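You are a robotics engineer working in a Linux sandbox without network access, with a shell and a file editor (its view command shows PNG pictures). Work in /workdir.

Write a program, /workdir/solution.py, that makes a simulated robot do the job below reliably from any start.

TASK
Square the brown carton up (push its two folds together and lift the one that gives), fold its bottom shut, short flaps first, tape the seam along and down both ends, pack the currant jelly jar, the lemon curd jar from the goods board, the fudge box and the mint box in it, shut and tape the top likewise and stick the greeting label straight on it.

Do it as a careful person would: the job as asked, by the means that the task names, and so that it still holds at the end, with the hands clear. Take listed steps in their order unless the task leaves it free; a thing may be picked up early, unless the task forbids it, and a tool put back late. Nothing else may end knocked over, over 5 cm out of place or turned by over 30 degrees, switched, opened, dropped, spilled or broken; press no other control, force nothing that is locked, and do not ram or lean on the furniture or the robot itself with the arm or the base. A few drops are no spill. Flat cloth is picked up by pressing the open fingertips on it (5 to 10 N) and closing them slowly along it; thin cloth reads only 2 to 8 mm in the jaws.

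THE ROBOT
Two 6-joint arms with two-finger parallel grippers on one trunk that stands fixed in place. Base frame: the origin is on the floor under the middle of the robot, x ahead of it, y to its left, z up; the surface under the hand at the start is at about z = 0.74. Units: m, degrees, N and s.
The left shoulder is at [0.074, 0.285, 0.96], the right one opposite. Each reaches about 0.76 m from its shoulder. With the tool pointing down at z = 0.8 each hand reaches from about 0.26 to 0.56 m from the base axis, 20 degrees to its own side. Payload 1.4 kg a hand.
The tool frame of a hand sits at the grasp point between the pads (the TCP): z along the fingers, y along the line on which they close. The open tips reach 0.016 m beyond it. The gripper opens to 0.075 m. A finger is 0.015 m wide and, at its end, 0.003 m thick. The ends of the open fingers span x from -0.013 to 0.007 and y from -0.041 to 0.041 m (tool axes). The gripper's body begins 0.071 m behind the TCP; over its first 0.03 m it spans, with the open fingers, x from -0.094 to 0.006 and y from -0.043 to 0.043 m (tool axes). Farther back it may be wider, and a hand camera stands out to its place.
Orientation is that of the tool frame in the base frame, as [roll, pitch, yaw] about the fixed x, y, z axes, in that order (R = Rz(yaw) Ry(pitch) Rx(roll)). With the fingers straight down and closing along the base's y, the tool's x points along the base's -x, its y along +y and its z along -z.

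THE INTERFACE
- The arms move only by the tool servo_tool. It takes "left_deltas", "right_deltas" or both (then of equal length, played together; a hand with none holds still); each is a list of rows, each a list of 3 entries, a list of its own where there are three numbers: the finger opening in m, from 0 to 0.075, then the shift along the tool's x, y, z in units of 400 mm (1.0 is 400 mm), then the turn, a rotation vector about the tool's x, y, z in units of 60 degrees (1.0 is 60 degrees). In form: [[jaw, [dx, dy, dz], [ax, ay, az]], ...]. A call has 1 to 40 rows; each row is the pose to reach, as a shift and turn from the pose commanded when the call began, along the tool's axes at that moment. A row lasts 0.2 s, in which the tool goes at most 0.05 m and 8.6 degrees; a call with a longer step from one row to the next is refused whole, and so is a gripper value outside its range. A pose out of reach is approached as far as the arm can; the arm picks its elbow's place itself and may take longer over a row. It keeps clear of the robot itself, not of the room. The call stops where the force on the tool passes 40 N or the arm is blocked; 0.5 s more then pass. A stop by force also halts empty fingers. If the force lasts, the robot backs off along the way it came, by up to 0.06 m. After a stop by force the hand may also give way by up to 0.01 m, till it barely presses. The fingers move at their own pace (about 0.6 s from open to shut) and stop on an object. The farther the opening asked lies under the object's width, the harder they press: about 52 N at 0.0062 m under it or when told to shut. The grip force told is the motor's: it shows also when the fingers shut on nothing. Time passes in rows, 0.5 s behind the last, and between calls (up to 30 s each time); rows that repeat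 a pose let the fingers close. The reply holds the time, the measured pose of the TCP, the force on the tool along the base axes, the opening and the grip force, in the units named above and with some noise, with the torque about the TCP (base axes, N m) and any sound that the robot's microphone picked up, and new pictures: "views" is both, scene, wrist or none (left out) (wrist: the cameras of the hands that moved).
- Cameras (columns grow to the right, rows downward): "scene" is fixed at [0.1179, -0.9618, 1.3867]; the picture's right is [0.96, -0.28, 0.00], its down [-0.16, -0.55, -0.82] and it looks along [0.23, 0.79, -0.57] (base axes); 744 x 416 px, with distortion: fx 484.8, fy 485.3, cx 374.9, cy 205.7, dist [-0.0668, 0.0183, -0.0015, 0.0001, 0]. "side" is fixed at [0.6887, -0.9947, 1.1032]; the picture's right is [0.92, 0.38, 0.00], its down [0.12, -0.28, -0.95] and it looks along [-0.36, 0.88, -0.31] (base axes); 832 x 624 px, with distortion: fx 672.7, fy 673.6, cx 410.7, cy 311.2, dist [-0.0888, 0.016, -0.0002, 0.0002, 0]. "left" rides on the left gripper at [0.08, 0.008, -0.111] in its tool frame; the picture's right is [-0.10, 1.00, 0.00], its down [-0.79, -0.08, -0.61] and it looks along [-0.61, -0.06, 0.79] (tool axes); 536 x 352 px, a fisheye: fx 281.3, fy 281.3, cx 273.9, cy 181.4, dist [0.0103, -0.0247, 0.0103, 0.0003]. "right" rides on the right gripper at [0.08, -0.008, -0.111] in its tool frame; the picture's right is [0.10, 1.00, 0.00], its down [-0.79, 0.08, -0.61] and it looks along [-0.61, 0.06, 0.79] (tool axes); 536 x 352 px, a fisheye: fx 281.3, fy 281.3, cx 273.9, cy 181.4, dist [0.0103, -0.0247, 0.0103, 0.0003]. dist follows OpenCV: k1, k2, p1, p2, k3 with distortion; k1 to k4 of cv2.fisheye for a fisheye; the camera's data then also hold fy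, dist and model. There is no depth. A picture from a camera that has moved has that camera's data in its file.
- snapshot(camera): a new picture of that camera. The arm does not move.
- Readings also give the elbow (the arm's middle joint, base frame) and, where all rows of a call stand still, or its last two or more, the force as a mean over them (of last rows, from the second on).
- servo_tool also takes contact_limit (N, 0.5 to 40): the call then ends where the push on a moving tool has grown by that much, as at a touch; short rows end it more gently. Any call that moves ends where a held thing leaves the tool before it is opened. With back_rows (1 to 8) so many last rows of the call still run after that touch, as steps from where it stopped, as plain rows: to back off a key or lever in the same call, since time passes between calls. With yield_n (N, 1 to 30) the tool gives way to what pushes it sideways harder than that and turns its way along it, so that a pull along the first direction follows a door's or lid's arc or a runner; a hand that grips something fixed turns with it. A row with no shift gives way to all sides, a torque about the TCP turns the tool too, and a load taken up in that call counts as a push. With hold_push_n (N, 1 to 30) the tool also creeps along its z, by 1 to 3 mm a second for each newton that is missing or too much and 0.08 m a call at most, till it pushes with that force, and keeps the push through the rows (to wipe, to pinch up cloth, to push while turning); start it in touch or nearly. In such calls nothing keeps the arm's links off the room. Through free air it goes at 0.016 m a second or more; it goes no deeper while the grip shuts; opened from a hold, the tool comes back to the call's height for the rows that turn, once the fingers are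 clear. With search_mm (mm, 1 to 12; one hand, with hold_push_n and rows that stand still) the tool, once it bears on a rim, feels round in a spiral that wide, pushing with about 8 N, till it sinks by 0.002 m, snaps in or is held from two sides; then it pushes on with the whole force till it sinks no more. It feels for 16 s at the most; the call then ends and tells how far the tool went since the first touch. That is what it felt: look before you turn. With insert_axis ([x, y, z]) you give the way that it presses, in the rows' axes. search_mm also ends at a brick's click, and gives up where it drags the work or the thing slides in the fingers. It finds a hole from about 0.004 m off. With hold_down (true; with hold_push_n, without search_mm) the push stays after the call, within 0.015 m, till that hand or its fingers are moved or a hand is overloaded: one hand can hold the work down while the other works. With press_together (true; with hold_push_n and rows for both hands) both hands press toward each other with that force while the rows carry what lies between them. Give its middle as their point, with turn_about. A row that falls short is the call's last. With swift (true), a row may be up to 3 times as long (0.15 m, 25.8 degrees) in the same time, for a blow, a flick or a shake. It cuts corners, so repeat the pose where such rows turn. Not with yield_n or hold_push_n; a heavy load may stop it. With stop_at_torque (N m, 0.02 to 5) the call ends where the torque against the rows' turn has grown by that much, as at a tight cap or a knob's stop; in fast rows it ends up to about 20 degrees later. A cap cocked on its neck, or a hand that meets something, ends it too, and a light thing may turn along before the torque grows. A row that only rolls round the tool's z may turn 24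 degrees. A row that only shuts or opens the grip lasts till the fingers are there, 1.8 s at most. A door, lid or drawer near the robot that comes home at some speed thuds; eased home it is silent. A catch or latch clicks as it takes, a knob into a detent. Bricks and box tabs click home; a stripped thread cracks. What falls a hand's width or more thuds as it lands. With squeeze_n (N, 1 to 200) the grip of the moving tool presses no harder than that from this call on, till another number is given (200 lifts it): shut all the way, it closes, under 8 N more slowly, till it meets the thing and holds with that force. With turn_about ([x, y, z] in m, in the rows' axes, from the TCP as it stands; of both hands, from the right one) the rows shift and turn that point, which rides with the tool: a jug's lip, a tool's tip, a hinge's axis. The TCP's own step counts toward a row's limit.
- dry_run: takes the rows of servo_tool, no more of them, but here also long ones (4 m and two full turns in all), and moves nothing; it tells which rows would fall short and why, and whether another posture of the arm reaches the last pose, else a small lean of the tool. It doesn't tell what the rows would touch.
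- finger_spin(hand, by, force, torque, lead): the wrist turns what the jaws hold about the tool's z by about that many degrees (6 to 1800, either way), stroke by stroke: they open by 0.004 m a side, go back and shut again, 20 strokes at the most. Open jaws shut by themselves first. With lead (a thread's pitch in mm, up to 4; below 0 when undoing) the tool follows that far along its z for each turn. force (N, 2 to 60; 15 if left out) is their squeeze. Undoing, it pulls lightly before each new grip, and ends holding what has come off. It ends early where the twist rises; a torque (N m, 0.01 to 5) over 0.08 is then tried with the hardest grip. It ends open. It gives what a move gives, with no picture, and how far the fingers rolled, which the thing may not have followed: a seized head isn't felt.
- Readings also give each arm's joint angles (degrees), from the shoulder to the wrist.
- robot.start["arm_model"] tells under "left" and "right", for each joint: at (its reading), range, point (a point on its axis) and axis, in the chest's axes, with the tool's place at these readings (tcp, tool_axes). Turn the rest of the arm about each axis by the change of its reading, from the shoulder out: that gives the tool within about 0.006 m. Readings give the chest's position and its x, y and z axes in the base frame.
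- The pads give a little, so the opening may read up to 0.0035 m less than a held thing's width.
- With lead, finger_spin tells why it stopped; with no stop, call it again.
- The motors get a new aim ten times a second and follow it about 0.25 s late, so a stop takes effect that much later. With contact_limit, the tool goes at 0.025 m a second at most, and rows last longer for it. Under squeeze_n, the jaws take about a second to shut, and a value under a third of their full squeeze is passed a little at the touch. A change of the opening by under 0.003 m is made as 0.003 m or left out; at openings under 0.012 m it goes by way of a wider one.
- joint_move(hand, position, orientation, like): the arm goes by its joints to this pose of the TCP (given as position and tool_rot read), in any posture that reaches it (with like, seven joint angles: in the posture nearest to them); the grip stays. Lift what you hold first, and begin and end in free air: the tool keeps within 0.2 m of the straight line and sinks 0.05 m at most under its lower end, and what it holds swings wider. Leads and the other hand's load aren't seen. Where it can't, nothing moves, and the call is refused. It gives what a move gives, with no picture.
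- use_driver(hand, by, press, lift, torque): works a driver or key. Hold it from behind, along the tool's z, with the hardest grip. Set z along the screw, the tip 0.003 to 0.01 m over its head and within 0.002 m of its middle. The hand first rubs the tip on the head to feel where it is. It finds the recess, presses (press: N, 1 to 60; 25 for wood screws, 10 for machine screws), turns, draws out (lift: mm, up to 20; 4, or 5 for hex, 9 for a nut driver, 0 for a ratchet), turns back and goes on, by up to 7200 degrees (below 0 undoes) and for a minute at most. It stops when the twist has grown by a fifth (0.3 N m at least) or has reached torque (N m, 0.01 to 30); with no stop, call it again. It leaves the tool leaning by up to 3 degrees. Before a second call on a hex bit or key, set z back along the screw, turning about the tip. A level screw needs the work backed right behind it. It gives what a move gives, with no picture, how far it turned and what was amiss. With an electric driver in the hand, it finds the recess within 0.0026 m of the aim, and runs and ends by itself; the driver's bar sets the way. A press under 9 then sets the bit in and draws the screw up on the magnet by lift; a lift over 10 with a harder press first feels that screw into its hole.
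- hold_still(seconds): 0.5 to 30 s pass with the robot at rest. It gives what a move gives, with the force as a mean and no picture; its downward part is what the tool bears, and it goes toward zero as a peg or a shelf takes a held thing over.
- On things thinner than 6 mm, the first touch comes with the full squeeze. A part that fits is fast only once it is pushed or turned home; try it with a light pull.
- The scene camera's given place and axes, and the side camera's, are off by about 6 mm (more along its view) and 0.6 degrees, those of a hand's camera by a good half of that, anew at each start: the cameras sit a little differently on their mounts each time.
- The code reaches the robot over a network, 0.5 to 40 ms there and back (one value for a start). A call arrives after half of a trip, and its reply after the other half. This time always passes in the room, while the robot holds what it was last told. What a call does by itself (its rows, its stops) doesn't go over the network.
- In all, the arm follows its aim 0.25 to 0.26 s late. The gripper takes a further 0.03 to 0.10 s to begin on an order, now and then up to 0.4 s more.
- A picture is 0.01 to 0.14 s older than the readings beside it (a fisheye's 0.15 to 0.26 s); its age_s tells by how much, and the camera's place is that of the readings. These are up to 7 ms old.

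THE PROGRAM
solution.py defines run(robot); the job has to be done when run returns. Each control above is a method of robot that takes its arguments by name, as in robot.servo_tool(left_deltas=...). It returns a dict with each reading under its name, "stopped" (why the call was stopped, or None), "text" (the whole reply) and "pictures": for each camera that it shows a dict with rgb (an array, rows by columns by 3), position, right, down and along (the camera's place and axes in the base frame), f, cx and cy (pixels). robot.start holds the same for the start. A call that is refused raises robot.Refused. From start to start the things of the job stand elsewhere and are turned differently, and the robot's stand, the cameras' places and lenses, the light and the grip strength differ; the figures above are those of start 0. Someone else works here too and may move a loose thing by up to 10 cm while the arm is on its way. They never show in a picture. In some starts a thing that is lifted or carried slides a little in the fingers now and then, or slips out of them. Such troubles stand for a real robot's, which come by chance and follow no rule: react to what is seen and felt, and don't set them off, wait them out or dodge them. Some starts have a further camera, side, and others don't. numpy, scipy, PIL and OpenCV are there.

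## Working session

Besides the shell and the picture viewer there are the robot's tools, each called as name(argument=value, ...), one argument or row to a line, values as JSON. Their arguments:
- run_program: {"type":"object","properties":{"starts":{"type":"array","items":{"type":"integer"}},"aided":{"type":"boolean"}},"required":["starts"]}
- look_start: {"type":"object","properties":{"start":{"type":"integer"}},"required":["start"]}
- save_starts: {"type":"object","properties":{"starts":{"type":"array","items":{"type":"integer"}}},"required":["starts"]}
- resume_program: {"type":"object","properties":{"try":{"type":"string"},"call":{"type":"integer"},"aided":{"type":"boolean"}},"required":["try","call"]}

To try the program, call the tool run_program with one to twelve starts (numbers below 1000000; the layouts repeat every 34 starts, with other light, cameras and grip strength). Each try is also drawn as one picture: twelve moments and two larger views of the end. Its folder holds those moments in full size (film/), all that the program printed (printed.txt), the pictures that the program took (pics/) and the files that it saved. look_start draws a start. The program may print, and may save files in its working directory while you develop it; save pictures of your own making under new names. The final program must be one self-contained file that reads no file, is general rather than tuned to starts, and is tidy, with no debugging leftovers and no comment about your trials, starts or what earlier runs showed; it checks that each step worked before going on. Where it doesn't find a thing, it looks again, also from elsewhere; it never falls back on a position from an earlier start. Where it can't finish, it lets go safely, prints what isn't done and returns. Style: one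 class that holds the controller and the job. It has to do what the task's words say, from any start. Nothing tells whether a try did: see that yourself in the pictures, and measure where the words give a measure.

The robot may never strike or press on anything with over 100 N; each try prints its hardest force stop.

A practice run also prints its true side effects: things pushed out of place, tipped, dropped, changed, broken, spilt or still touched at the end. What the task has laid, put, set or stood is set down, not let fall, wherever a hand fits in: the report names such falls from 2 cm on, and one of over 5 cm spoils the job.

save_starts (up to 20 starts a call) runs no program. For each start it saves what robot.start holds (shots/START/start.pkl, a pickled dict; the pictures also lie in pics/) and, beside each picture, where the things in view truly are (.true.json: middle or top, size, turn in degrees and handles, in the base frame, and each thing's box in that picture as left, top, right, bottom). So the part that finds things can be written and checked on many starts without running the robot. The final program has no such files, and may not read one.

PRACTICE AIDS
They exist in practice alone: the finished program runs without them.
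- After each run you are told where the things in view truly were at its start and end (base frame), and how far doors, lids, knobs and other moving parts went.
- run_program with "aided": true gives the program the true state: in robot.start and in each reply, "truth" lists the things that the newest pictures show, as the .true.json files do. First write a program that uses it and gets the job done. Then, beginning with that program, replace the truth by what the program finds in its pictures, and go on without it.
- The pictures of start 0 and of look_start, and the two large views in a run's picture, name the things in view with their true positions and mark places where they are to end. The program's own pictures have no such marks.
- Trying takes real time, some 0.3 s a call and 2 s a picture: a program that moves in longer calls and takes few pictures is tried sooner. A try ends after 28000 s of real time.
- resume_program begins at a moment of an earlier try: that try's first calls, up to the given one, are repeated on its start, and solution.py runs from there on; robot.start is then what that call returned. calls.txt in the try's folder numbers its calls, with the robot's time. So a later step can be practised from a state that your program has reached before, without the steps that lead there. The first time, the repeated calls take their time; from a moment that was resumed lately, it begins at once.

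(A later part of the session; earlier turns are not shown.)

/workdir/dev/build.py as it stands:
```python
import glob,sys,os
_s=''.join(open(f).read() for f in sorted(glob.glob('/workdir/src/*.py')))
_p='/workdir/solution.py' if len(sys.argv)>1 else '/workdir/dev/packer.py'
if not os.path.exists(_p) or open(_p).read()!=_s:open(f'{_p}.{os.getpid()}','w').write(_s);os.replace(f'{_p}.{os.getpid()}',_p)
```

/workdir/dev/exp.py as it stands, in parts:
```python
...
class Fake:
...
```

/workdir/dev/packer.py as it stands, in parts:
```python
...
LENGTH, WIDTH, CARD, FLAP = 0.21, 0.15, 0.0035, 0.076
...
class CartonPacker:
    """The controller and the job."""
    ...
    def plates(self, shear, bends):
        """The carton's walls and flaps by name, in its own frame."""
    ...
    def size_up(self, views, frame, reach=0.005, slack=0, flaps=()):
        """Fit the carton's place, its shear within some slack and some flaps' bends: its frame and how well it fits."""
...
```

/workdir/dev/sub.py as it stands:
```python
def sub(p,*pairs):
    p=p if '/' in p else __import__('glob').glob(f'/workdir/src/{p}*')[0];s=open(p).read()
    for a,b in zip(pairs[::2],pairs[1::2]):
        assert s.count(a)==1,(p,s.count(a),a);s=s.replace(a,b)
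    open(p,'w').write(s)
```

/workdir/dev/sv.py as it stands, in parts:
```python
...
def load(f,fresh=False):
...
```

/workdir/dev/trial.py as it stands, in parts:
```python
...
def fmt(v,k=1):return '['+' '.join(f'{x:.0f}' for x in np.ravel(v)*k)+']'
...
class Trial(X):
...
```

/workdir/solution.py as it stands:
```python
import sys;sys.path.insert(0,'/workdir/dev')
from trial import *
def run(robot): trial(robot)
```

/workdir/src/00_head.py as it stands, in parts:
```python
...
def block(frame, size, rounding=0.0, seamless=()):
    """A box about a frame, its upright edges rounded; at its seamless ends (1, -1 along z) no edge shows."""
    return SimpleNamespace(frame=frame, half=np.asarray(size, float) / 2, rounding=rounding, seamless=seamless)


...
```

```bash
cd /workdir && cat > dev/t_seam.py <<'EOF'
import sys,glob;sys.path.insert(0,'/workdir/dev')
from trial import *
from exp import Fake
import packer
b=Trial(Fake(3))
orig=packer.CartonPacker.plates
def plates2(s,shear,bends):
    P=orig(s,shear,bends)
    for (e,side),v in bends.items():
        if side in('front','back') and v>=88:P[f'{e} {side}'].seamless=[-1,1]
    return P
for f in sorted(glob.glob('/workdir/runs/093_start8[579]/look*.pkl')+glob.glob('/workdir/runs/092_start*/look*.pkl'))[int(sys.argv[1])::2]:
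    d=pickle.load(open(f,'rb'));F=d['got'];B=d['before']['bends']
    up='top' if F[2,2]>.5 else 'bottom' if F[2,2]<-.5 else None
    vis=[e for e in ('top','bottom') if B[e,'front']>=88 and (up==e or up is None)]
    if not vis:continue
    out=[]
    for fn in (orig,plates2):
        Trial.plates=fn
        b.obstacles=d['before']['obstacles'];b.shear=d['before']['shear'];b.bends=dict(B)
        b.last_fit=0
        G,fit=b.size_up(d['V'],d['expected'],0.025)
        T=d['truth']
        try:e=fmt((G-T)[:2,3],1e3)
        except Exception:e='?'
        out.append(f'{fit:.2f} {e}')
    print(f[14:],up,vis,len(d['V']),*out,flush=True)
EOF
(OMP_NUM_THREADS=1 timeout 500 python3 dev/t_seam.py 0 > tmp/a.txt 2>&1 &  OMP_NUM_THREADS=1 timeout 500 python3 dev/t_seam.py 1 > tmp/b.txt 2>&1; wait); sort tmp/a.txt tmp/b.txt
```

```text
092_start81/look269.pkl bottom ['bottom'] 2 0.64 ? 0.81 ?
092_start81/look337.pkl bottom ['bottom'] 2 0.46 ? 0.60 ?
092_start81/look348.pkl bottom ['bottom'] 2 0.51 ? 0.61 ?
092_start81/look360.pkl None ['bottom'] 2 0.55 ? 0.56 ?
092_start81/look661.pkl top ['top'] 2 0.57 ? 0.77 ?
092_start82/look259.pkl bottom ['bottom'] 2 0.60 ? 0.76 ?
092_start82/look270.pkl bottom ['bottom'] 2 0.48 ? 0.59 ?
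092_start82/look282.pkl None ['bottom'] 2 0.61 ? 0.63 ?
092_start82/look686.pkl top ['top'] 2 0.45 ? 0.60 ?
092_start83/look342.pkl bottom ['bottom'] 2 0.49 ? 0.62 ?
092_start83/look412.pkl bottom ['bottom'] 2 0.49 ? 0.63 ?
092_start83/look424.pkl bottom ['bottom'] 2 0.49 ? 0.62 ?
092_start83/look435.pkl None ['bottom'] 2 0.56 ? 0.57 ?
092_start83/look769.pkl top ['top'] 2 0.46 ? 0.63 ?
092_start84/look272.pkl bottom ['bottom'] 2 0.57 ? 0.75 ?
092_start84/look284.pkl bottom ['bottom'] 2 0.72 ? 0.88 ?
092_start84/look294.pkl None ['bottom'] 2 0.75 ? 0.76 ?
092_start84/look642.pkl top ['top'] 2 0.56 ? 0.76 ?
092_start84/look704.pkl top ['top'] 2 0.59 ? 0.79 ?
093_start85/look264.pkl bottom ['bottom'] 2 0.56 ? 0.69 ?
093_start85/look275.pkl bottom ['bottom'] 2 0.54 ? 0.69 ?
093_start85/look287.pkl None ['bottom'] 2 0.61 ? 0.62 ?
093_start85/look604.pkl top ['top'] 2 0.57 ? 0.73 ?
093_start87/look320.pkl bottom ['bottom'] 2 0.59 ? 0.73 ?
093_start87/look330.pkl bottom ['bottom'] 2 0.46 ? 0.53 ?
093_start87/look342.pkl None ['bottom'] 2 0.74 ? 0.75 ?
093_start87/look354.pkl None ['bottom'] 2 0.10 ? 0.10 ?
093_start87/look792.pkl top ['top'] 2 0.48 ? 0.61 ?
093_start89/look282.pkl bottom ['bottom'] 2 0.47 ? 0.58 ?
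093_start89/look299.pkl bottom ['bottom'] 5 0.38 ? 0.48 ?
093_start89/look311.pkl None ['bottom'] 2 0.44 ? 0.52 ?
093_start89/look329.pkl None ['bottom'] 5 0.48 ? 0.59 ?
093_start89/look663.pkl top ['top'] 2 0.59 ? 0.69 ?
```

```bash
cd /workdir && python3 - <<'EOF'
import sys
sys.path.insert(0,'/workdir/dev')
from sub import sub
sub('60_','''                plates[f"{end} {side}"] = block(middle, [length - 0.004, CARD, FLAP], 0, [-1])''',
'''                under_tape = side in ("front", "back") and bends[end, side] >= 88
                plates[f"{end} {side}"] = block(middle, [length - 0.004, CARD, FLAP], 0, [-1] + [1] * int(under_tape))''')
EOF
awk 'length>120' src/*.py; python3 dev/build.py; cp solution.py tmp/stub.py; python3 dev/build.py final; rm -rf tmp/src_095; cp -r src tmp/src_095; wc solution.py; python3 -c "import ast;ast.parse(open('solution.py').read())"; tail -5 solution.py; cat src/76_tape.py
```

```text
  2473  16683 140815 solution.py
            print("The carton is packed, taped and labelled.")


def run(robot):
    CartonPacker(robot).run()

    # ------------------------------------------------------------------ taping

    @staticmethod
    def gun_grips(taping):
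        """Tool poses in the gun's frame, the best first: those for taping, or all that reach it where it lies."""
        others = [(35, 0), (25, 0), (45, 0), (12, 180), (15, 0), (25, 180), (0, 180), (5, 0), (-15, 180)]
        pitch, roll = np.transpose([(12, 180), (5, 180), (19, 180)] if taping else others)
        return pose([-0.087, -0.024, 0.029], attitude(0, pitch, roll))

    def plan_gun(self, frames, taping):
        """The right hand's best grip on the gun at some frames; at the first it may lean, and the gun turns with it."""
        grips = self.gun_grips(taping)
        rank, lean = options(range(len(grips)), [0] if taping else [0, -14, 14, -28, 28])
        grips = grips[rank.astype(int)]
        leaning = pose(grips[:, :3, 3], spin(0, lean) @ grips[:, :3, :3])
        tools = np.stack([frames[0] @ leaning] + [frame @ grips for frame in frames[1:]], 1)
        tools = np.concatenate([tools, backed(tools, 0.06)], 1)
        best, worth = self.choose("right", tools, 0.001 * rank + 0.002 * np.abs(lean), 0.012, jaw=0.05, skip=FINGERTIPS,
                                  ignore=["tape gun"], other=False)
        return SimpleNamespace(hand="right", grip=leaning[best], held=grips[best], worth=worth)

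    def parking_place(self):
        """A place near the gun's own where it can be taken in the grip for taping."""
        home = self.at["tape gun"]
        x, y, turn = options(np.arange(max(self.edge + 0.1, 0.32), 0.53, 0.02),
                             home[1, 3] + np.arange(-0.1, 0.07, 0.02), np.arange(65, 116, 10))
        frames = pose(np.c_[x, y, 0 * x + TABLE], spin(2, turn + np.degrees(np.arctan2(y + 0.3, x - 0.06))))
        points = place(frames, GUN_BALLS[:, :3])
        cartons = [block(frame, [0.22, 0.16, 0.3]) for frame in (self.at["carton"], self.work_places("top")[0][0])]
        room = np.min([self.room(points, ("tape gun",)) - 0.05]
                      + [self.distance(points, box).min(-1) - 0.14 for box in cartons], 0)
        here, there = (self.solve("right", at @ self.gun_grips(False))[1] for at in (home, frames[:, None]))
        taping = self.solve("right", frames[:, None] @ self.gun_grips(True))[1]
        ease = np.minimum(np.minimum(here, there).max(1), taping.max(1))
        return frames[np.argmax(np.minimum(ease, 15) * 0.005 + np.minimum(room, 0) - 0.1 * np.abs(y - home[1, 3]))]

    def take_gun(self, taping, also=()):
        """Pick the tape gun up by its handle, in a grip that serves at other frames too."""
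        for attempt in range(3):
            plan = self.reach_for("tape gun", lambda: self.plan_gun([self.at["tape gun"], *also], taping), 0.05, 0.06)
            tool = self.at["tape gun"] @ plan.grip
            if self.grasp("right", tool, 0.022, 200, 0.06):
                self.gun_home = self.at["tape gun"] if self.gun_home is None else self.gun_home
                self.hold_gun(inverse(plan.held))
                self.roller = ROLLER - 0.003 * EX
                if taping:
                    self.mark_gun()
                return self.lift("right", tool, 0.14 if taping else 0.04)
        raise RuntimeError("the tape gun cannot be gripped")

    def hold_gun(self, in_hand):
        self.take("tape gun", "right", in_hand, 0.46, GUN_BALLS, (-0.01, -0.015, 0.029))

    def sight_gun(self):
        """A picture from the hand that holds the gun, and the frame in which the gun is taken to be."""
        view = self.snap("right")
        return view, view.frame @ inverse(self.mount["right"]) @ self.load["right"].frame

    def mark_gun(self):
        """Note the tape roll's edges as the hand sees them while the gun still lies flat."""
        view, frame = self.sight_gun()
        radius, angle = options(np.arange(0.03, 0.06, 0.0004), np.arange(90, 271, 3))
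        axes = spin(2, angle)
        points = radius[:, None] * axes[..., 0] + 0.054 * UP
        seen, across = self.sighted(view, place(frame, points), axes[..., 1] @ frame[:3, :3].T, [])
        strong = self.support(view, place(frame, points[None, seen]), across)[0] > 0.7
        self.gun_marks = points[seen][strong], across[strong]

    def gauge_gun(self):
        """See from those edges how far the gun has slid and turned between the fingers."""
        (view, frame), (points, across), in_hand = self.sight_gun(), self.gun_marks, self.load["right"].frame
        slide, aside, turn = options(0.0007 * np.arange(-4, 16), 0.0005 * np.arange(-2, 3), np.arange(-12, 13))
        pivot = inverse(in_hand)[:3, 3]
        moves = pose(pivot + np.c_[slide, aside, 0 * slide], spin(1, turn)) @ pose(-pivot)
        fits = self.support(view, place(frame @ moves, points), across).mean(1)
        if fits.max() > SURE:
            self.hold_gun(in_hand @ moves[np.argmax(fits - 0.01 * np.abs(turn) - 10 * np.abs(slide))])
        self.bearing["right"] = place(self.load["right"].frame, self.roller)

    def over(self, hand, tool, height):
        """The pose straight over another that is as near to a height as the arm allows."""
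        heights = np.linspace(height, 0.03, 6)
        tools = pose(tool[:3, 3] + np.outer(heights, UP), tool[:3, :3])
        return tools[self.choose(hand, tools[:, None], -0.1 * heights, 0.01, other=False)[0]]

    def lift(self, hand, tool, height):
        self.line(**{hand: [shifted(tool, 0.02 * UP), self.over(hand, tool, height)]}, speed=0.07)

    def put_down(self, hand, frame, jaw, back=0.06):
        """Set what a hand bears straight down at a frame and let go of it."""
        load = self.load[hand]
        tool = frame @ inverse(load.frame)
        self.make_way(hand, tool)
        self.go(hand, self.over(hand, tool, np.clip((self.aimed(hand) - tool)[2, 3], 0.03, 0.14)), speed=0.15)
        self.line(**{hand: shifted(tool, 0.03 * UP)}, speed=0.08)
        self.settle(hand, within=0.004, tries=1)
        self.line(**{hand: shifted(tool, 0.002 * UP)}, speed=0.025)
        self.load[hand] = None
        self.line(**{hand: tool}, hold=2, push={hand: -UP})
        self.leave(hand, jaw, backed(tool, back))
        self.note(load.name, frame)

    def move_gun(self, frame):
        self.take_gun(False, [frame])
        self.put_down("right", frame, 0.05)

    def rolling_gun(self, seam, stops):
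        """Tool poses that have the roller's axis at places (along, up) of the seam's frame, the gun leaning onward."""
        along, up, lean = np.transpose(stops)
        rollers = pose(np.stack([along, 0 * along, up], -1), spin(1, lean) @ aim(EY, -UP))
        return seam @ rollers @ pose(-self.roller) @ inverse(self.load["right"].frame)

    def plan_shutting(self, seam, other):
        """Where the left hand's open fingertips press both long flaps down, out of the gun's way."""
        along, pitch, turn = options([0.07, 0.078, 0.086], np.arange(35, 56, 3), [-15, 0, 15])
        tools = seam @ tip_at(np.outer(along, EX), attitude(180 + turn, pitch))
        cost = 0.1 * along + 0.0003 * pitch + 0.0002 * np.abs(turn)
        best, worth = self.choose("left", np.stack([shifted(tools, 0.08 * UP), tools], 1), cost, 0.01, jaw=OPEN,
                                  ignore=("carton",) + self.packed, other=other)
        return SimpleNamespace(tool=tools[best], worth=worth)

    def plan_steadying(self, seam, stops):
        """Where a left fingertip, leaning enough to grip, holds the carton down: as near the seam as the gun allows."""
        along, across, yaw, roll = options(np.arange(0.03, 0.091, 0.015), np.arange(-0.056, 0, 0.012),
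                                           np.arange(90, 161, 5), [90, -90])
        tools = seam @ tip_at(np.c_[along, across, 0 * along], attitude(yaw, 49, roll))
        balls = self.arm_balls("left", self.solve("left", tools)[0], 0, FINGERTIPS)
        gun_arm = self.solve("right", self.rolling_gun(seam, stops))[0]
        gap = np.min([self.apart("left", *balls, q) for q in gun_arm], 0)
        aside = shifted(tools, np.outer(-0.058 - across, seam[:3, 1]) + 0.02 * UP)
        cost = 0.04 * along - 0.3 * across - np.minimum(gap, 0.018) - 2 * np.minimum(gap, 0.006)
        best, worth = self.choose("left", np.stack([aside, tools], 1), cost, 0.012, jaw=0, skip=FINGERTIPS,
                                  ignore=("carton",) + self.packed, other=False)
        return SimpleNamespace(tool=tools[best], aside=aside[best], worth=min(worth, gap[best]))

    def steady(self, plan):
        """Hold the carton down with the left fingertip."""
        for attempt in range(3):
            self.line(left=shifted(plan.tool, 0.012 * UP), speed=0.08)
            self.line(left=plan.tool, speed=0.025)
            if self.lean(left=-STEADYING * UP):
                return
        raise RuntimeError("the left hand cannot hold the carton down")

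    def unsteady(self, plan):
        self.lean(left=0 * UP)
        self.line(left=[shifted(plan.tool, 0.015 * UP), plan.aside])

    def roll(self, seam, stops, speed=0.025, hold=0):
        """Move the gun through stops; says what was heard."""
        heard = len(self.sounds)
        if not self.line(right=self.rolling_gun(seam, stops), speed=speed, hold=hold):
            raise RuntimeError("the tape gun was stopped")
        return self.sounds[heard:]

    def poise(self, seam, stop):
        """Make sure where the roller is, and bring it exactly to a stop nearby in free air."""
        self.gauge_gun()
        self.roll(seam, [stop], 0.04)
        self.settle("right", within=0.003)

    def hover(self, seam, stop):
        self.go("right", self.rolling_gun(seam, [stop])[0])
        self.poise(seam, stop)

    def bear(self, seam, onward=0, down=0):
        """Press the roller on the carton while the left hand holds against it; with no force given, ease off."""
        force, weight = onward * seam[:3, 0], self.push["left"][2] * UP
        if not self.lean(left=weight - 0.85 * force * weight.any(), right=force - down * UP, rows=5):
            raise RuntimeError("the hands were stopped at the carton")
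        if (onward or down) and np.linalg.norm(self.miss("right")) > 0.016:
            self.bear(seam)
            raise RuntimeError("the carton gives way under the roller")

    def stamp(self, seam, stop, onward, down):
        """Set the roller on the carton and press ever harder until the tape is heard to take; says whether it did."""
        heard = len(self.sounds)
        self.roll(seam, [stop], 0.02)
        for force in (4, 5.5, 7):
            self.bear(seam, force * onward, force * down)
            if "rip" in self.sounds[heard:]:
                return True
        self.bear(seam)
        return False

    def tape_along(self, seam, start, stops):
        """Set the roller on the seam, feel its height there and roll it through stops; says what was heard rolling."""
        if not self.stamp(seam, (start, ROLLER_RADIUS, FIRST_LEAN), 0, 1):
            raise RuntimeError("the tape does not take on the seam")
        self.bear(seam, 0.8, 7)
        self.roller = self.roller + np.clip(self.miss("right")[2], -0.006, 0.006) * EX
        self.bearing["right"] = place(self.load["right"].frame, self.roller)
        heard = self.roll(seam, stops, hold=1)
        self.bear(seam)
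        return heard

    def tape_wall(self, seam, onward, lean, depths):
        """Press the tape on an end wall depth by depth: the seam's frame as felt, and the stretches laid."""
        stretches = 0
        for k, depth in enumerate(depths):
            if k:
                self.bear(seam)
            stops = [(-onward * END_WALL, depth + more * onward, lean) for more in (0, 0.004)]
            if any(self.stamp(seam, stop, onward, 0) for stop in stops):
                stretches += 1
                felt = self.miss("right") @ seam[:3, 0] - 0.002 * onward
                seam = shifted(seam, np.clip(felt, -0.005, 0.005) * seam[:3, 0])
        return seam, stretches

    def tack(self, end):
        """Press the long flaps flat and fix them with a short strip, since tape takes only on a shut carton."""
        seam, r = self.seam(end), ROLLER_RADIUS
        stop = (-0.003, r, FIRST_LEAN)
        hold = self.plan_shutting(seam, self.solve("right", self.rolling_gun(seam, [stop]))[0][0]).tool
        self.go("left", shifted(hold, 0.08 * UP), OPEN)
        self.settle("left")
        self.line(left=shifted(hold, 0.02 * UP), speed=0.04, push={"left": -5 * UP})
        self.jaw["left"] = 0.026
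        went = self.line(left=shifted(hold, 0.002 * UP), speed=0.02, hold=3, push={"left": -HOLDING * UP})
        if not went or abs(self.miss("left")[2]) > 0.026:
            raise RuntimeError("the flaps do not go down")
        self.bends.update({(end, side): 90.0 for side in HINGE})
        self.note("carton", self.at["carton"])
        self.hover(seam, (-0.084, r + 0.022, FIRST_LEAN))
        heard = self.tape_along(seam, -0.084, [stop])
        self.roll(seam, [(-0.02, r + 0.03, FIRST_LEAN), (-0.1, r + 0.09, FIRST_LEAN)], 0.1)
        self.line(left=shifted(hold, 0.012 * UP), speed=0.02, push={"left": 0 * UP})
        self.line(left=shifted(hold, 0.06 * UP))
        if heard.count("rip") < 2:
            raise RuntimeError(f"the tape does not take on the {end}")
        self.tacked += (end,)

    def lay_tape(self, end):
        """Run the gun up one end wall, along the seam and down the other, and cut."""
        seam, r, wall, first, last = self.seam(end), ROLLER_RADIUS, END_WALL, FIRST_LEAN, LAST_LEAN
        (high, _, deep), heard = TAIL, len(self.sounds)
        at_first = self.plan_steadying(seam, [(-wall, deep, first), (-wall, high, first)])
        at_last = self.plan_steadying(seam, [(wall + 0.012, high, last), (wall, deep, last), (wall, deep, 34)])
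        self.hover(seam, (-wall - 0.022, deep, first))
        self.go("left", at_first.aside, 0)
        self.steady(at_first)
        seam, rising = self.tape_wall(seam, 1, first, TAIL[::-1])
        self.bear(seam)
        self.unsteady(at_first)
        self.go("left", at_last.aside)
        corner = [(-wall - 0.006, high, first), (-wall - 0.002, r + 0.004, first), (-wall + 0.01, r + 0.012, first)]
        self.roll(seam, corner, 0.04)
        self.poise(seam, (-SEAM_END, r + 0.012, first))
        self.tape_along(seam, -SEAM_END, [(-0.02, r, first + 5), (0.04, r, 35), (SEAM_END, r, last - 4)])
        self.roll(seam, [(SEAM_END + 0.005, r + 0.005, last), (wall + 0.012, r, last)], 0.04)
        self.steady(at_last)
        self.poise(seam, (wall + 0.012, high, last))
        seam, sinking = self.tape_wall(seam, -1, last, TAIL)
        laid = self.sounds[heard:]
        for lean in (40, 34, 28, 22):
            if ("snap" in self.roll(seam, [(wall + 0.0003 * (42 - lean), deep, lean)], 0.02, 1)
                    or np.linalg.norm(self.miss("right")) > 0.012):
                break
        self.bear(seam)
        self.unsteady(at_last)
        self.roll(seam, [(wall + 0.025, deep, 35), (wall + 0.025, 0.04, 35)], 0.06)
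        if min(rising, sinking) < 2 or "snap" in laid[laid.index("rip"):]:
            raise RuntimeError(f"the tape on the {end} is not whole")
        self.strips += (end,)
        if min(rising, sinking) < len(TAIL) and self.strips.count(end) < 2:
            raise RuntimeError(f"the tape on the {end} is short")
        self.taped += (end,)

    def tape(self, end):
        """Shut an end's folded flaps and tape them."""
        if end in self.taped:
            return
        if end not in self.tacked:
            self.fold(end)
        self.bring(end, 0.03, taping=True)
        self.rest("left")
        if self.gun_home is None or self.plan_gun([self.at["tape gun"]], True).worth < 0.002:
            self.move_gun(self.parking_place())
        self.take_gun(True)
        if end not in self.tacked:
            self.tack(end)
        self.lay_tape(end)
        self.rest("left")
        self.gauge_gun()
        self.put_down("right", self.at["tape gun"], 0.05)
        self.inspect(self.at["carton"])

    def return_gun(self):
        """Put the tape gun back where it lay."""
        for attempt in range(3):
            self.move_gun(self.gun_home)
            off = inverse(self.gun_home) @ self.locate("tape gun", "right")
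            if np.linalg.norm(off[:2, 3]) < 0.02 and abs(heading(off[:3, 0])) < 12:
                return
        raise RuntimeError("the tape gun does not come to lie in its place")
```

run_program(
  starts=[122,90,91,92],
)

```text
start 122: the program ran to its end; ended at 1531 s after 684 calls; force stops 0; side effects: none; picture: runs/095_start122/film.png
truly, at the start (base frame, m): brown carton middle [0.349, -0.16, 0.742], turned -65.0 degrees; currant jelly jar middle [0.35, 0.041, 0.784], turned 173.0 degrees; brown carton inside top [0.309, -0.179, 0.818], turned -65.0 degrees; lemon curd jar middle [0.261, 0.053, 0.784], turned 173.0 degrees; fudge box middle [0.362, 0.136, 0.769], turned 173.0 degrees; mint box middle [0.273, 0.147, 0.769], turned 173.0 degrees; greeting label middle [0.515, 0.081, 0.815], turned -65.0 degrees; brown carton left wall middle [0.336, -0.132, 0.748], turned to 2.0 degrees (shut 90.0, open 0.0); goods board middle [0.311, 0.094, 0.744], turned 173.0 degrees; brown carton left bottom flap middle [0.26, -0.169, 0.748], turned to 0.0 degrees (shut 90.0, open 0.0); brown carton front bottom flap middle [0.269, -0.198, 0.742], turned to 0.0 degrees (shut 90.0, open 0.0); brown carton left top flap middle [0.413, -0.096, 0.748], turned to 0.0 degrees (shut 90.0, open 0.0); brown carton front top flap middle [0.43, -0.121, 0.742], turned to 0.0 degrees (shut 90.0, open 0.0); brown carton back wall middle [0.413, -0.295, 0.751], turned to 178.0 degrees (shut 90.0, open 0.0); label feeder middle [0.538, 0.092, 0.777], turned -65.0 degrees; brown carton back bottom flap middle [0.333, -0.333, 0.751], turned to 0.0 degrees (shut 90.0, open 0.0)
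truly, at the end (base frame, m): brown carton middle [0.315, -0.302, 0.792], turned 125.0 degrees; currant jelly jar middle [0.415, -0.315, 0.783], turned -155.0 degrees; brown carton inside top [0.378, -0.258, 0.748], turned 125.0 degrees; lemon curd jar middle [0.347, -0.283, 0.781], turned 134.0 degrees; fudge box middle [0.373, -0.176, 0.768], turned -145.0 degrees; mint box middle [0.321, -0.225, 0.768], turned 35.0 degrees; greeting label middle [0.353, -0.278, 0.845], turned -146.0 degrees; red tape gun middle [0.392, -0.553, 0.769], turned -6.0 degrees; brown carton left top flap middle [0.417, -0.314, 0.839], turned to 89.8 degrees (shut 90.0, open 0.0); brown carton front top flap middle [0.347, -0.28, 0.843], turned to 90.1 degrees (shut 90.0, open 0.0); brown carton left wall middle [0.439, -0.345, 0.792], turned to 89.4 degrees (shut 90.0, open 0.0); brown carton back top flap middle [0.409, -0.235, 0.843], turned to 90.0 degrees (shut 90.0, open 0.0); brown carton left bottom flap middle [0.417, -0.314, 0.745], turned to 89.7 degrees (shut 90.0, open 0.0); brown carton front bottom flap middle [0.347, -0.28, 0.742], turned to 90.0 degrees (shut 90.0, open 0.0); brown carton right top flap middle [0.339, -0.201, 0.839], turned to 89.8 degrees (shut 90.0, open 0.0); brown carton back wall middle [0.441, -0.213, 0.792], turned to 90.6 degrees (shut 90.0, open 0.0)
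truly, parts that move: brown carton left wall turns from 90 (shut) to 0 (open) degrees: 2 at the start, 2 to 135 on the way, 89.4 at the end; brown carton left bottom flap turns from 90 (shut) to 0 (open) degrees: 0 at the start, -5 to 132.7 on the way, 89.7 at the end; brown carton front bottom flap turns from 90 (shut) to 0 (open) degrees: 0 at the start, -0.6 to 90.3 on the way, 90 at the end; brown carton left top flap turns from 90 (shut) to 0 (open) degrees: 0 at the start, 0 to 106.1 on the way, 89.8 at the end; brown carton front top flap turns from 90 (shut) to 0 (open) degrees: 0 at the start, -0.9 to 90.3 on the way, 90.1 at the end; brown carton back wall turns from 90 (shut) to 0 (open) degrees: 178 at the start, 45 to 178 on the way, 90.6 at the end; brown carton back bottom flap turns from 90 (shut) to 0 (open) degrees: 0 at the start, -1 to 90.3 on the way, 90 at the end; brown carton right wall turns from 90 (shut) to 0 (open) degrees: 2 at the start, 2 to 135 on the way, 89.4 at the end
The carton is packed, taped and labelled.

start 90: the program ran to its end; ended at 1012 s after 480 calls; force stops 0; side effects: none; picture: runs/095_start90/film.png
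truly, at the start (base frame, m): brown carton middle [0.506, -0.133, 0.742], turned -83.0 degrees; currant jelly jar middle [0.474, 0.15, 0.784], turned 162.0 degrees; brown carton inside top [0.462, -0.139, 0.818], turned -83.0 degrees; lemon curd jar middle [0.389, 0.179, 0.784], turned 162.0 degrees; fudge box middle [0.504, 0.24, 0.769], turned 162.0 degrees; mint box middle [0.419, 0.269, 0.769], turned 162.0 degrees; greeting label middle [0.635, 0.167, 0.815], turned -111.0 degrees; goods board middle [0.446, 0.209, 0.744], turned 162.0 degrees; brown carton left bottom flap middle [0.418, -0.114, 0.748], turned to 0.0 degrees (shut 90.0, open 0.0); brown carton front bottom flap middle [0.418, -0.144, 0.742], turned to 0.0 degrees (shut 90.0, open 0.0); brown carton left wall middle [0.502, -0.103, 0.748], turned to 2.0 degrees (shut 90.0, open 0.0); brown carton back bottom flap middle [0.438, -0.293, 0.751], turned to 0.0 degrees (shut 90.0, open 0.0); label feeder middle [0.659, 0.158, 0.777], turned -111.0 degrees; brown carton left top flap middle [0.587, -0.092, 0.748], turned to 0.0 degrees (shut 90.0, open 0.0); brown carton right bottom flap middle [0.445, -0.322, 0.744], turned to -0.0 degrees (shut 90.0, open 0.0); brown carton front top flap middle [0.594, -0.121, 0.742], turned to 0.0 degrees (shut 90.0, open 0.0)
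truly, at the end (base frame, m): brown carton middle [0.496, -0.081, 0.866], turned 140.0 degrees; currant jelly jar middle [0.474, 0.15, 0.784], turned 162.0 degrees; brown carton inside top [0.446, -0.14, 0.911], turned 140.0 degrees; lemon curd jar middle [0.389, 0.179, 0.784], turned 162.0 degrees; fudge box middle [0.504, 0.24, 0.769], turned 162.0 degrees; mint box middle [0.419, 0.269, 0.769], turned 162.0 degrees; greeting label middle [0.635, 0.167, 0.815], turned -111.0 degrees; red tape gun middle [0.468, -0.369, 0.786], turned 119.0 degrees; brown carton back wall middle [0.396, -0.198, 0.866], turned to 90.2 degrees (shut 90.0, open 0.0); brown carton back bottom flap middle [0.421, -0.169, 0.917], turned to 90.1 degrees (shut 90.0, open 0.0); goods board middle [0.446, 0.209, 0.744], turned 162.0 degrees; brown carton left bottom flap middle [0.498, -0.184, 0.913], turned to 90.0 degrees (shut 90.0, open 0.0); brown carton left wall middle [0.527, -0.209, 0.866], turned to 89.8 degrees (shut 90.0, open 0.0); brown carton back top flap middle [0.396, -0.198, 0.778], turned to 0.8 degrees (shut 90.0, open 0.0); brown carton left top flap middle [0.527, -0.209, 0.781], turned to 0.1 degrees (shut 90.0, open 0.0); brown carton right bottom flap middle [0.394, -0.095, 0.913], turned to 90.0 degrees (shut 90.0, open 0.0)
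truly, parts that move: brown carton left bottom flap turns from 90 (shut) to 0 (open) degrees: 0 at the start, -5.4 to 131 on the way, 90 at the end; brown carton front bottom flap turns from 90 (shut) to 0 (open) degrees: 0 at the start, -1.5 to 90.3 on the way, 90.3 at the end; brown carton left wall turns from 90 (shut) to 0 (open) degrees: 2 at the start, 2 to 135 on the way, 89.8 at the end; brown carton back bottom flap turns from 90 (shut) to 0 (open) degrees: 0 at the start, -0.6 to 90.3 on the way, 90.1 at the end; brown carton left top flap turns from 90 (shut) to 0 (open) degrees: 0 at the start, 0 to 0.1 on the way, 0.1 at the end; brown carton right bottom flap turns from 90 (shut) to 0 (open) degrees: -0 at the start, -1.8 to 133.1 on the way, 90 at the end; brown carton front top flap turns from 90 (shut) to 0 (open) degrees: 0 at the start, 0 to 1.2 on the way, 0.7 at the end; brown carton right wall turns from 90 (shut) to 0 (open) degrees: 2 at the start, 2 to 135 on the way, 89.8 at the end
Trouble in taping its bottom: the tape gun has slipped out of the right hand.
Trouble in taping its bottom: the tape gun is not found again.
Trouble in taping its bottom: the tape gun is not found again.
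Trouble in taping its bottom: the tape gun is not found again.
Trouble in taping its bottom: the tape gun is not found again.
Trouble in taping its bottom: the tape gun is not found again.
Trouble in taping its bottom: the tape gun is not found again.
Trouble in taping its bottom: the tape gun is not found again.
Trouble in taping its bottom: the tape gun is not found again.
Trouble in taping its bottom: the tape gun is not found again.
Not done: taping its bottom; turning it over; packing the currant jelly jar; packing the lemon curd jar; packing the fudge box; packing the mint box; folding its top; taping its top; sticking the label on; putting the tape gun back; taking the hands clear.

start 91: the program ran to its end; ended at 1544 s after 722 calls; force stops 0; side effects: none; picture: runs/095_start91/film.png
truly, at the start (base frame, m): brown carton middle [0.502, -0.148, 0.742], turned -68.0 degrees; currant jelly jar middle [0.465, 0.045, 0.784], turned 105.0 degrees; brown carton inside top [0.46, -0.164, 0.818], turned -68.0 degrees; lemon curd jar middle [0.441, 0.132, 0.784], turned 105.0 degrees; fudge box middle [0.556, 0.07, 0.769], turned 105.0 degrees; mint box middle [0.533, 0.157, 0.769], turned 105.0 degrees; greeting label middle [0.695, 0.085, 0.815], turned -79.0 degrees; brown carton left bottom flap middle [0.411, -0.151, 0.748], turned to 0.0 degrees (shut 90.0, open 0.0); brown carton front bottom flap middle [0.419, -0.18, 0.742], turned to 0.0 degrees (shut 90.0, open 0.0); brown carton left wall middle [0.491, -0.12, 0.748], turned to 2.0 degrees (shut 90.0, open 0.0); brown carton back bottom flap middle [0.474, -0.32, 0.751], turned to 0.0 degrees (shut 90.0, open 0.0); brown carton right bottom flap middle [0.489, -0.346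, 0.744], turned to -0.0 degrees (shut 90.0, open 0.0); brown carton left top flap middle [0.57, -0.089, 0.748], turned to 0.0 degrees (shut 90.0, open 0.0); brown carton back wall middle [0.557, -0.287, 0.751], turned to 178.0 degrees (shut 90.0, open 0.0); brown carton front top flap middle [0.584, -0.115, 0.742], turned to 0.0 degrees (shut 90.0, open 0.0); brown carton right wall middle [0.568, -0.315, 0.744], turned to 2.0 degrees (shut 90.0, open 0.0)
truly, at the end (base frame, m): brown carton middle [0.388, -0.25, 0.792], turned 129.0 degrees; currant jelly jar middle [0.488, -0.26, 0.783], turned -46.0 degrees; brown carton inside top [0.447, -0.201, 0.748], turned 129.0 degrees; lemon curd jar middle [0.417, -0.231, 0.781], turned -32.0 degrees; fudge box middle [0.435, -0.121, 0.768], turned 39.0 degrees; mint box middle [0.388, -0.17, 0.768], turned 38.0 degrees; greeting label middle [0.42, -0.223, 0.845], turned -141.0 degrees; red tape gun middle [0.538, -0.528, 0.769], turned 19.0 degrees; brown carton front top flap middle [0.417, -0.226, 0.843], turned to 90.1 degrees (shut 90.0, open 0.0); brown carton left top flap middle [0.49, -0.254, 0.839], turned to 89.8 degrees (shut 90.0, open 0.0); brown carton left wall middle [0.515, -0.283, 0.792], turned to 89.2 degrees (shut 90.0, open 0.0); brown carton front bottom flap middle [0.417, -0.226, 0.742], turned to 90.0 degrees (shut 90.0, open 0.0); brown carton left bottom flap middle [0.49, -0.254, 0.745], turned to 89.7 degrees (shut 90.0, open 0.0); brown carton back top flap middle [0.476, -0.175, 0.843], turned to 90.0 degrees (shut 90.0, open 0.0); brown carton right top flap middle [0.403, -0.147, 0.839], turned to 89.8 degrees (shut 90.0, open 0.0); brown carton back bottom flap middle [0.476,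 -0.175, 0.742], turned to 90.0 degrees (shut 90.0, open 0.0)
truly, parts that move: brown carton left bottom flap turns from 90 (shut) to 0 (open) degrees: 0 at the start, -4.8 to 131 on the way, 89.7 at the end; brown carton front bottom flap turns from 90 (shut) to 0 (open) degrees: 0 at the start, -1.7 to 90.3 on the way, 90 at the end; brown carton left wall turns from 90 (shut) to 0 (open) degrees: 2 at the start, 2 to 131.2 on the way, 89.2 at the end; brown carton back bottom flap turns from 90 (shut) to 0 (open) degrees: 0 at the start, -1.5 to 90.3 on the way, 90 at the end; brown carton right bottom flap turns from 90 (shut) to 0 (open) degrees: -0 at the start, -1.8 to 131.8 on the way, 89.7 at the end; brown carton left top flap turns from 90 (shut) to 0 (open) degrees: 0 at the start, 0 to 106.8 on the way, 89.8 at the end; brown carton back wall turns from 90 (shut) to 0 (open) degrees: 178 at the start, 48.8 to 178 on the way, 90.8 at the end; brown carton front top flap turns from 90 (shut) to 0 (open) degrees: 0 at the start, 0 to 90.3 on the way, 90.1 at the end
The carton is packed, taped and labelled.

start 92: the program ran to its end; ended at 2121 s after 977 calls; force stops 1, the hardest at 40 N; side effects: none; picture: runs/095_start92/film.png
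truly, at the start (base frame, m): brown carton middle [0.36, -0.164, 0.742], turned -88.0 degrees; currant jelly jar middle [0.364, 0.096, 0.784], turned 129.0 degrees; brown carton inside top [0.315, -0.165, 0.818], turned -88.0 degrees; lemon curd jar middle [0.307, 0.166, 0.784], turned 129.0 degrees; fudge box middle [0.438, 0.156, 0.769], turned 129.0 degrees; mint box middle [0.381, 0.226, 0.769], turned 129.0 degrees; greeting label middle [0.565, 0.111, 0.815], turned -76.0 degrees; brown carton left bottom flap middle [0.274, -0.136, 0.748], turned to 0.0 degrees (shut 90.0, open 0.0); brown carton left wall middle [0.359, -0.134, 0.748], turned to 2.0 degrees (shut 90.0, open 0.0); goods board middle [0.372, 0.16, 0.744], turned 129.0 degrees; brown carton front bottom flap middle [0.271, -0.166, 0.742], turned to 0.0 degrees (shut 90.0, open 0.0); brown carton left top flap middle [0.444, -0.131, 0.748], turned to 0.0 degrees (shut 90.0, open 0.0); brown carton front top flap middle [0.448, -0.161, 0.742], turned to 0.0 degrees (shut 90.0, open 0.0); brown carton back wall middle [0.364, -0.314, 0.751], turned to 178.0 degrees (shut 90.0, open 0.0); brown carton back bottom flap middle [0.275, -0.316, 0.751], turned to 0.0 degrees (shut 90.0, open 0.0); brown carton right bottom flap middle [0.28, -0.346, 0.744], turned to -0.0 degrees (shut 90.0, open 0.0)
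truly, at the end (base frame, m): brown carton middle [0.383, -0.254, 0.792], turned 128.0 degrees; currant jelly jar middle [0.48, -0.267, 0.783], turned 110.0 degrees; brown carton inside top [0.443, -0.207, 0.748], turned 128.0 degrees; lemon curd jar middle [0.415, -0.235, 0.781], turned 3.0 degrees; fudge box middle [0.434, -0.132, 0.768], turned -143.0 degrees; mint box middle [0.383, -0.18, 0.768], turned 40.0 degrees; greeting label middle [0.421, -0.23, 0.845], turned -143.0 degrees; red tape gun middle [0.443, -0.526, 0.769], turned 12.0 degrees; brown carton left top flap middle [0.486, -0.261, 0.839], turned to 89.8 degrees (shut 90.0, open 0.0); brown carton front top flap middle [0.413, -0.23, 0.843], turned to 90.1 degrees (shut 90.0, open 0.0); brown carton left wall middle [0.509, -0.291, 0.792], turned to 89.8 degrees (shut 90.0, open 0.0); brown carton left bottom flap middle [0.486, -0.261, 0.745], turned to 89.7 degrees (shut 90.0, open 0.0); brown carton front bottom flap middle [0.413, -0.23, 0.742], turned to 90.0 degrees (shut 90.0, open 0.0); brown carton back top flap middle [0.474, -0.183, 0.843], turned to 90.0 degrees (shut 90.0, open 0.0); brown carton right top flap middle [0.401, -0.152, 0.839], turned to 89.8 degrees (shut 90.0, open 0.0); goods board middle [0.372, 0.16, 0.744], turned 129.0 degrees
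truly, parts that move: brown carton left bottom flap turns from 90 (shut) to 0 (open) degrees: 0 at the start, -5.2 to 130.7 on the way, 89.7 at the end; brown carton left wall turns from 90 (shut) to 0 (open) degrees: 2 at the start, 2 to 135 on the way, 89.8 at the end; brown carton front bottom flap turns from 90 (shut) to 0 (open) degrees: 0 at the start, -0.7 to 90.3 on the way, 90 at the end; brown carton left top flap turns from 90 (shut) to 0 (open) degrees: 0 at the start, 0 to 106.2 on the way, 89.8 at the end; brown carton front top flap turns from 90 (shut) to 0 (open) degrees: 0 at the start, -0.2 to 90.3 on the way, 90.1 at the end; brown carton back wall turns from 90 (shut) to 0 (open) degrees: 178 at the start, 45 to 178 on the way, 90.2 at the end; brown carton back bottom flap turns from 90 (shut) to 0 (open) degrees: 0 at the start, -1.2 to 90.3 on the way, 90 at the end; brown carton right bottom flap turns from 90 (shut) to 0 (open) degrees: -0 at the start, -0.1 to 130.5 on the way, 89.7 at the end
Trouble in taping its bottom: the flaps do not go down.
Trouble in taping its bottom: the tape gun was stopped.
Trouble in taping its bottom: the right arm was stopped on its way.
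Trouble in taping its bottom: the flaps do not go down.
Trouble in taping its bottom: the flaps do not go down.
Trouble in taping its bottom: the tape gun has slipped out of the right hand.
Trouble in taping its bottom: the tape on the bottom is short.
The carton is packed, taped and labelled.
```

```bash
cd /workdir && cp solution.py tmp/final_095.py
ls runs/095_start90 runs/095_start90/film; ls runs/095_start90/pics | tail -40; head -c 1500 runs/095_start90/calls.txt; wc runs/095_start90/calls.txt
```

```text
runs/095_start90:
calls.txt
film
film.png
pics
printed.txt
solution.py

runs/095_start90/film:
00_0s.png
01_27s.png
02_96s.png
03_120s.png
04_157s.png
05_237s.png
06_294s.png
07_438s.png
08_541s.png
09_671s.png
10_923s.png
11_1012s.png
468_left.json
468_left.png
471_right.json
471_right.png
473_right.json
473_right.png
475_right.json
475_right.png
477_right.json
477_right.png
479_right.json
479_right.png
488_right.json
488_right.png
490_left.json
490_left.png
493_right.json
493_right.png
495_right.json
495_right.png
497_right.json
497_right.png
499_right.json
499_right.png
501_right.json
501_right.png
510_right.json
510_right.png
512_left.json
512_left.png
515_right.json
515_right.png
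517_right.json
517_right.png
519_right.json
519_right.png
521_right.json
521_right.png
523_right.json
523_right.png
1 3.9 s servo_tool
2 6.7 s servo_tool
3 8.0 s servo_tool
4 8.0 s snapshot
5 8.1 s snapshot
6 11.5 s servo_tool
7 11.5 s snapshot
8 11.6 s snapshot
9 14.4 s servo_tool
10 14.4 s snapshot
11 14.4 s snapshot
12 18.7 s servo_tool
13 18.7 s snapshot
14 18.8 s snapshot
15 21.8 s servo_tool
16 21.8 s snapshot
17 21.8 s snapshot
18 27.3 s servo_tool
19 27.3 s snapshot
20 27.4 s snapshot
21 30.8 s servo_tool
22 30.8 s snapshot
23 30.8 s snapshot
24 33.8 s servo_tool
25 33.9 s snapshot
26 33.9 s snapshot
27 36.7 s servo_tool
28 36.8 s snapshot
29 36.8 s snapshot
30 68.9 s servo_tool
31 70.6 s servo_tool
32 72.0 s servo_tool
33 73.3 s servo_tool
34 75.1 s servo_tool
35 76.6 s servo_tool
36 77.5 s servo_tool
37 79.4 s servo_tool
38 79.5 s snapshot
39 81.9 s servo_tool
40 82.0 s snapshot
41 90.6 s servo_tool
42 94.5 s servo_tool
43 95.7 s servo_tool
44 97.6 s servo_tool
45 99.6 s servo_tool
46 101.5 s servo_tool
47 102.3 s servo_tool
48 103.7 s servo_tool
49 103.7 s snapshot
50 103.7 s snapshot
51 105.8 s servo_tool
52 107.0 s servo_tool
53 108.5 s servo_tool
54 109.8 s servo_tool
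55 111.2 s servo_tool
56 112.7 s servo_tool
57 114.6 s servo_tool
58 115.6 s servo_tool
59 116.9 s servo_tool
60 118.2 s servo_tool
61 120.3 s servo_tool
62 120.3 s snapshot
63 122.6 s servo_tool
64 122.6 s snapshot
65 131.0 s servo_tool
66 132.7 s servo_tool
67 133.9 s servo_tool
68 135.9 s servo_tool
69 137.8 s servo_tool
70 139.8 s servo_tool
71 140.5 s servo_tool
72 141.9 s servo_tool
73 141.9 s snapshot
74   480  1920 10668 runs/095_start90/calls.txt
```

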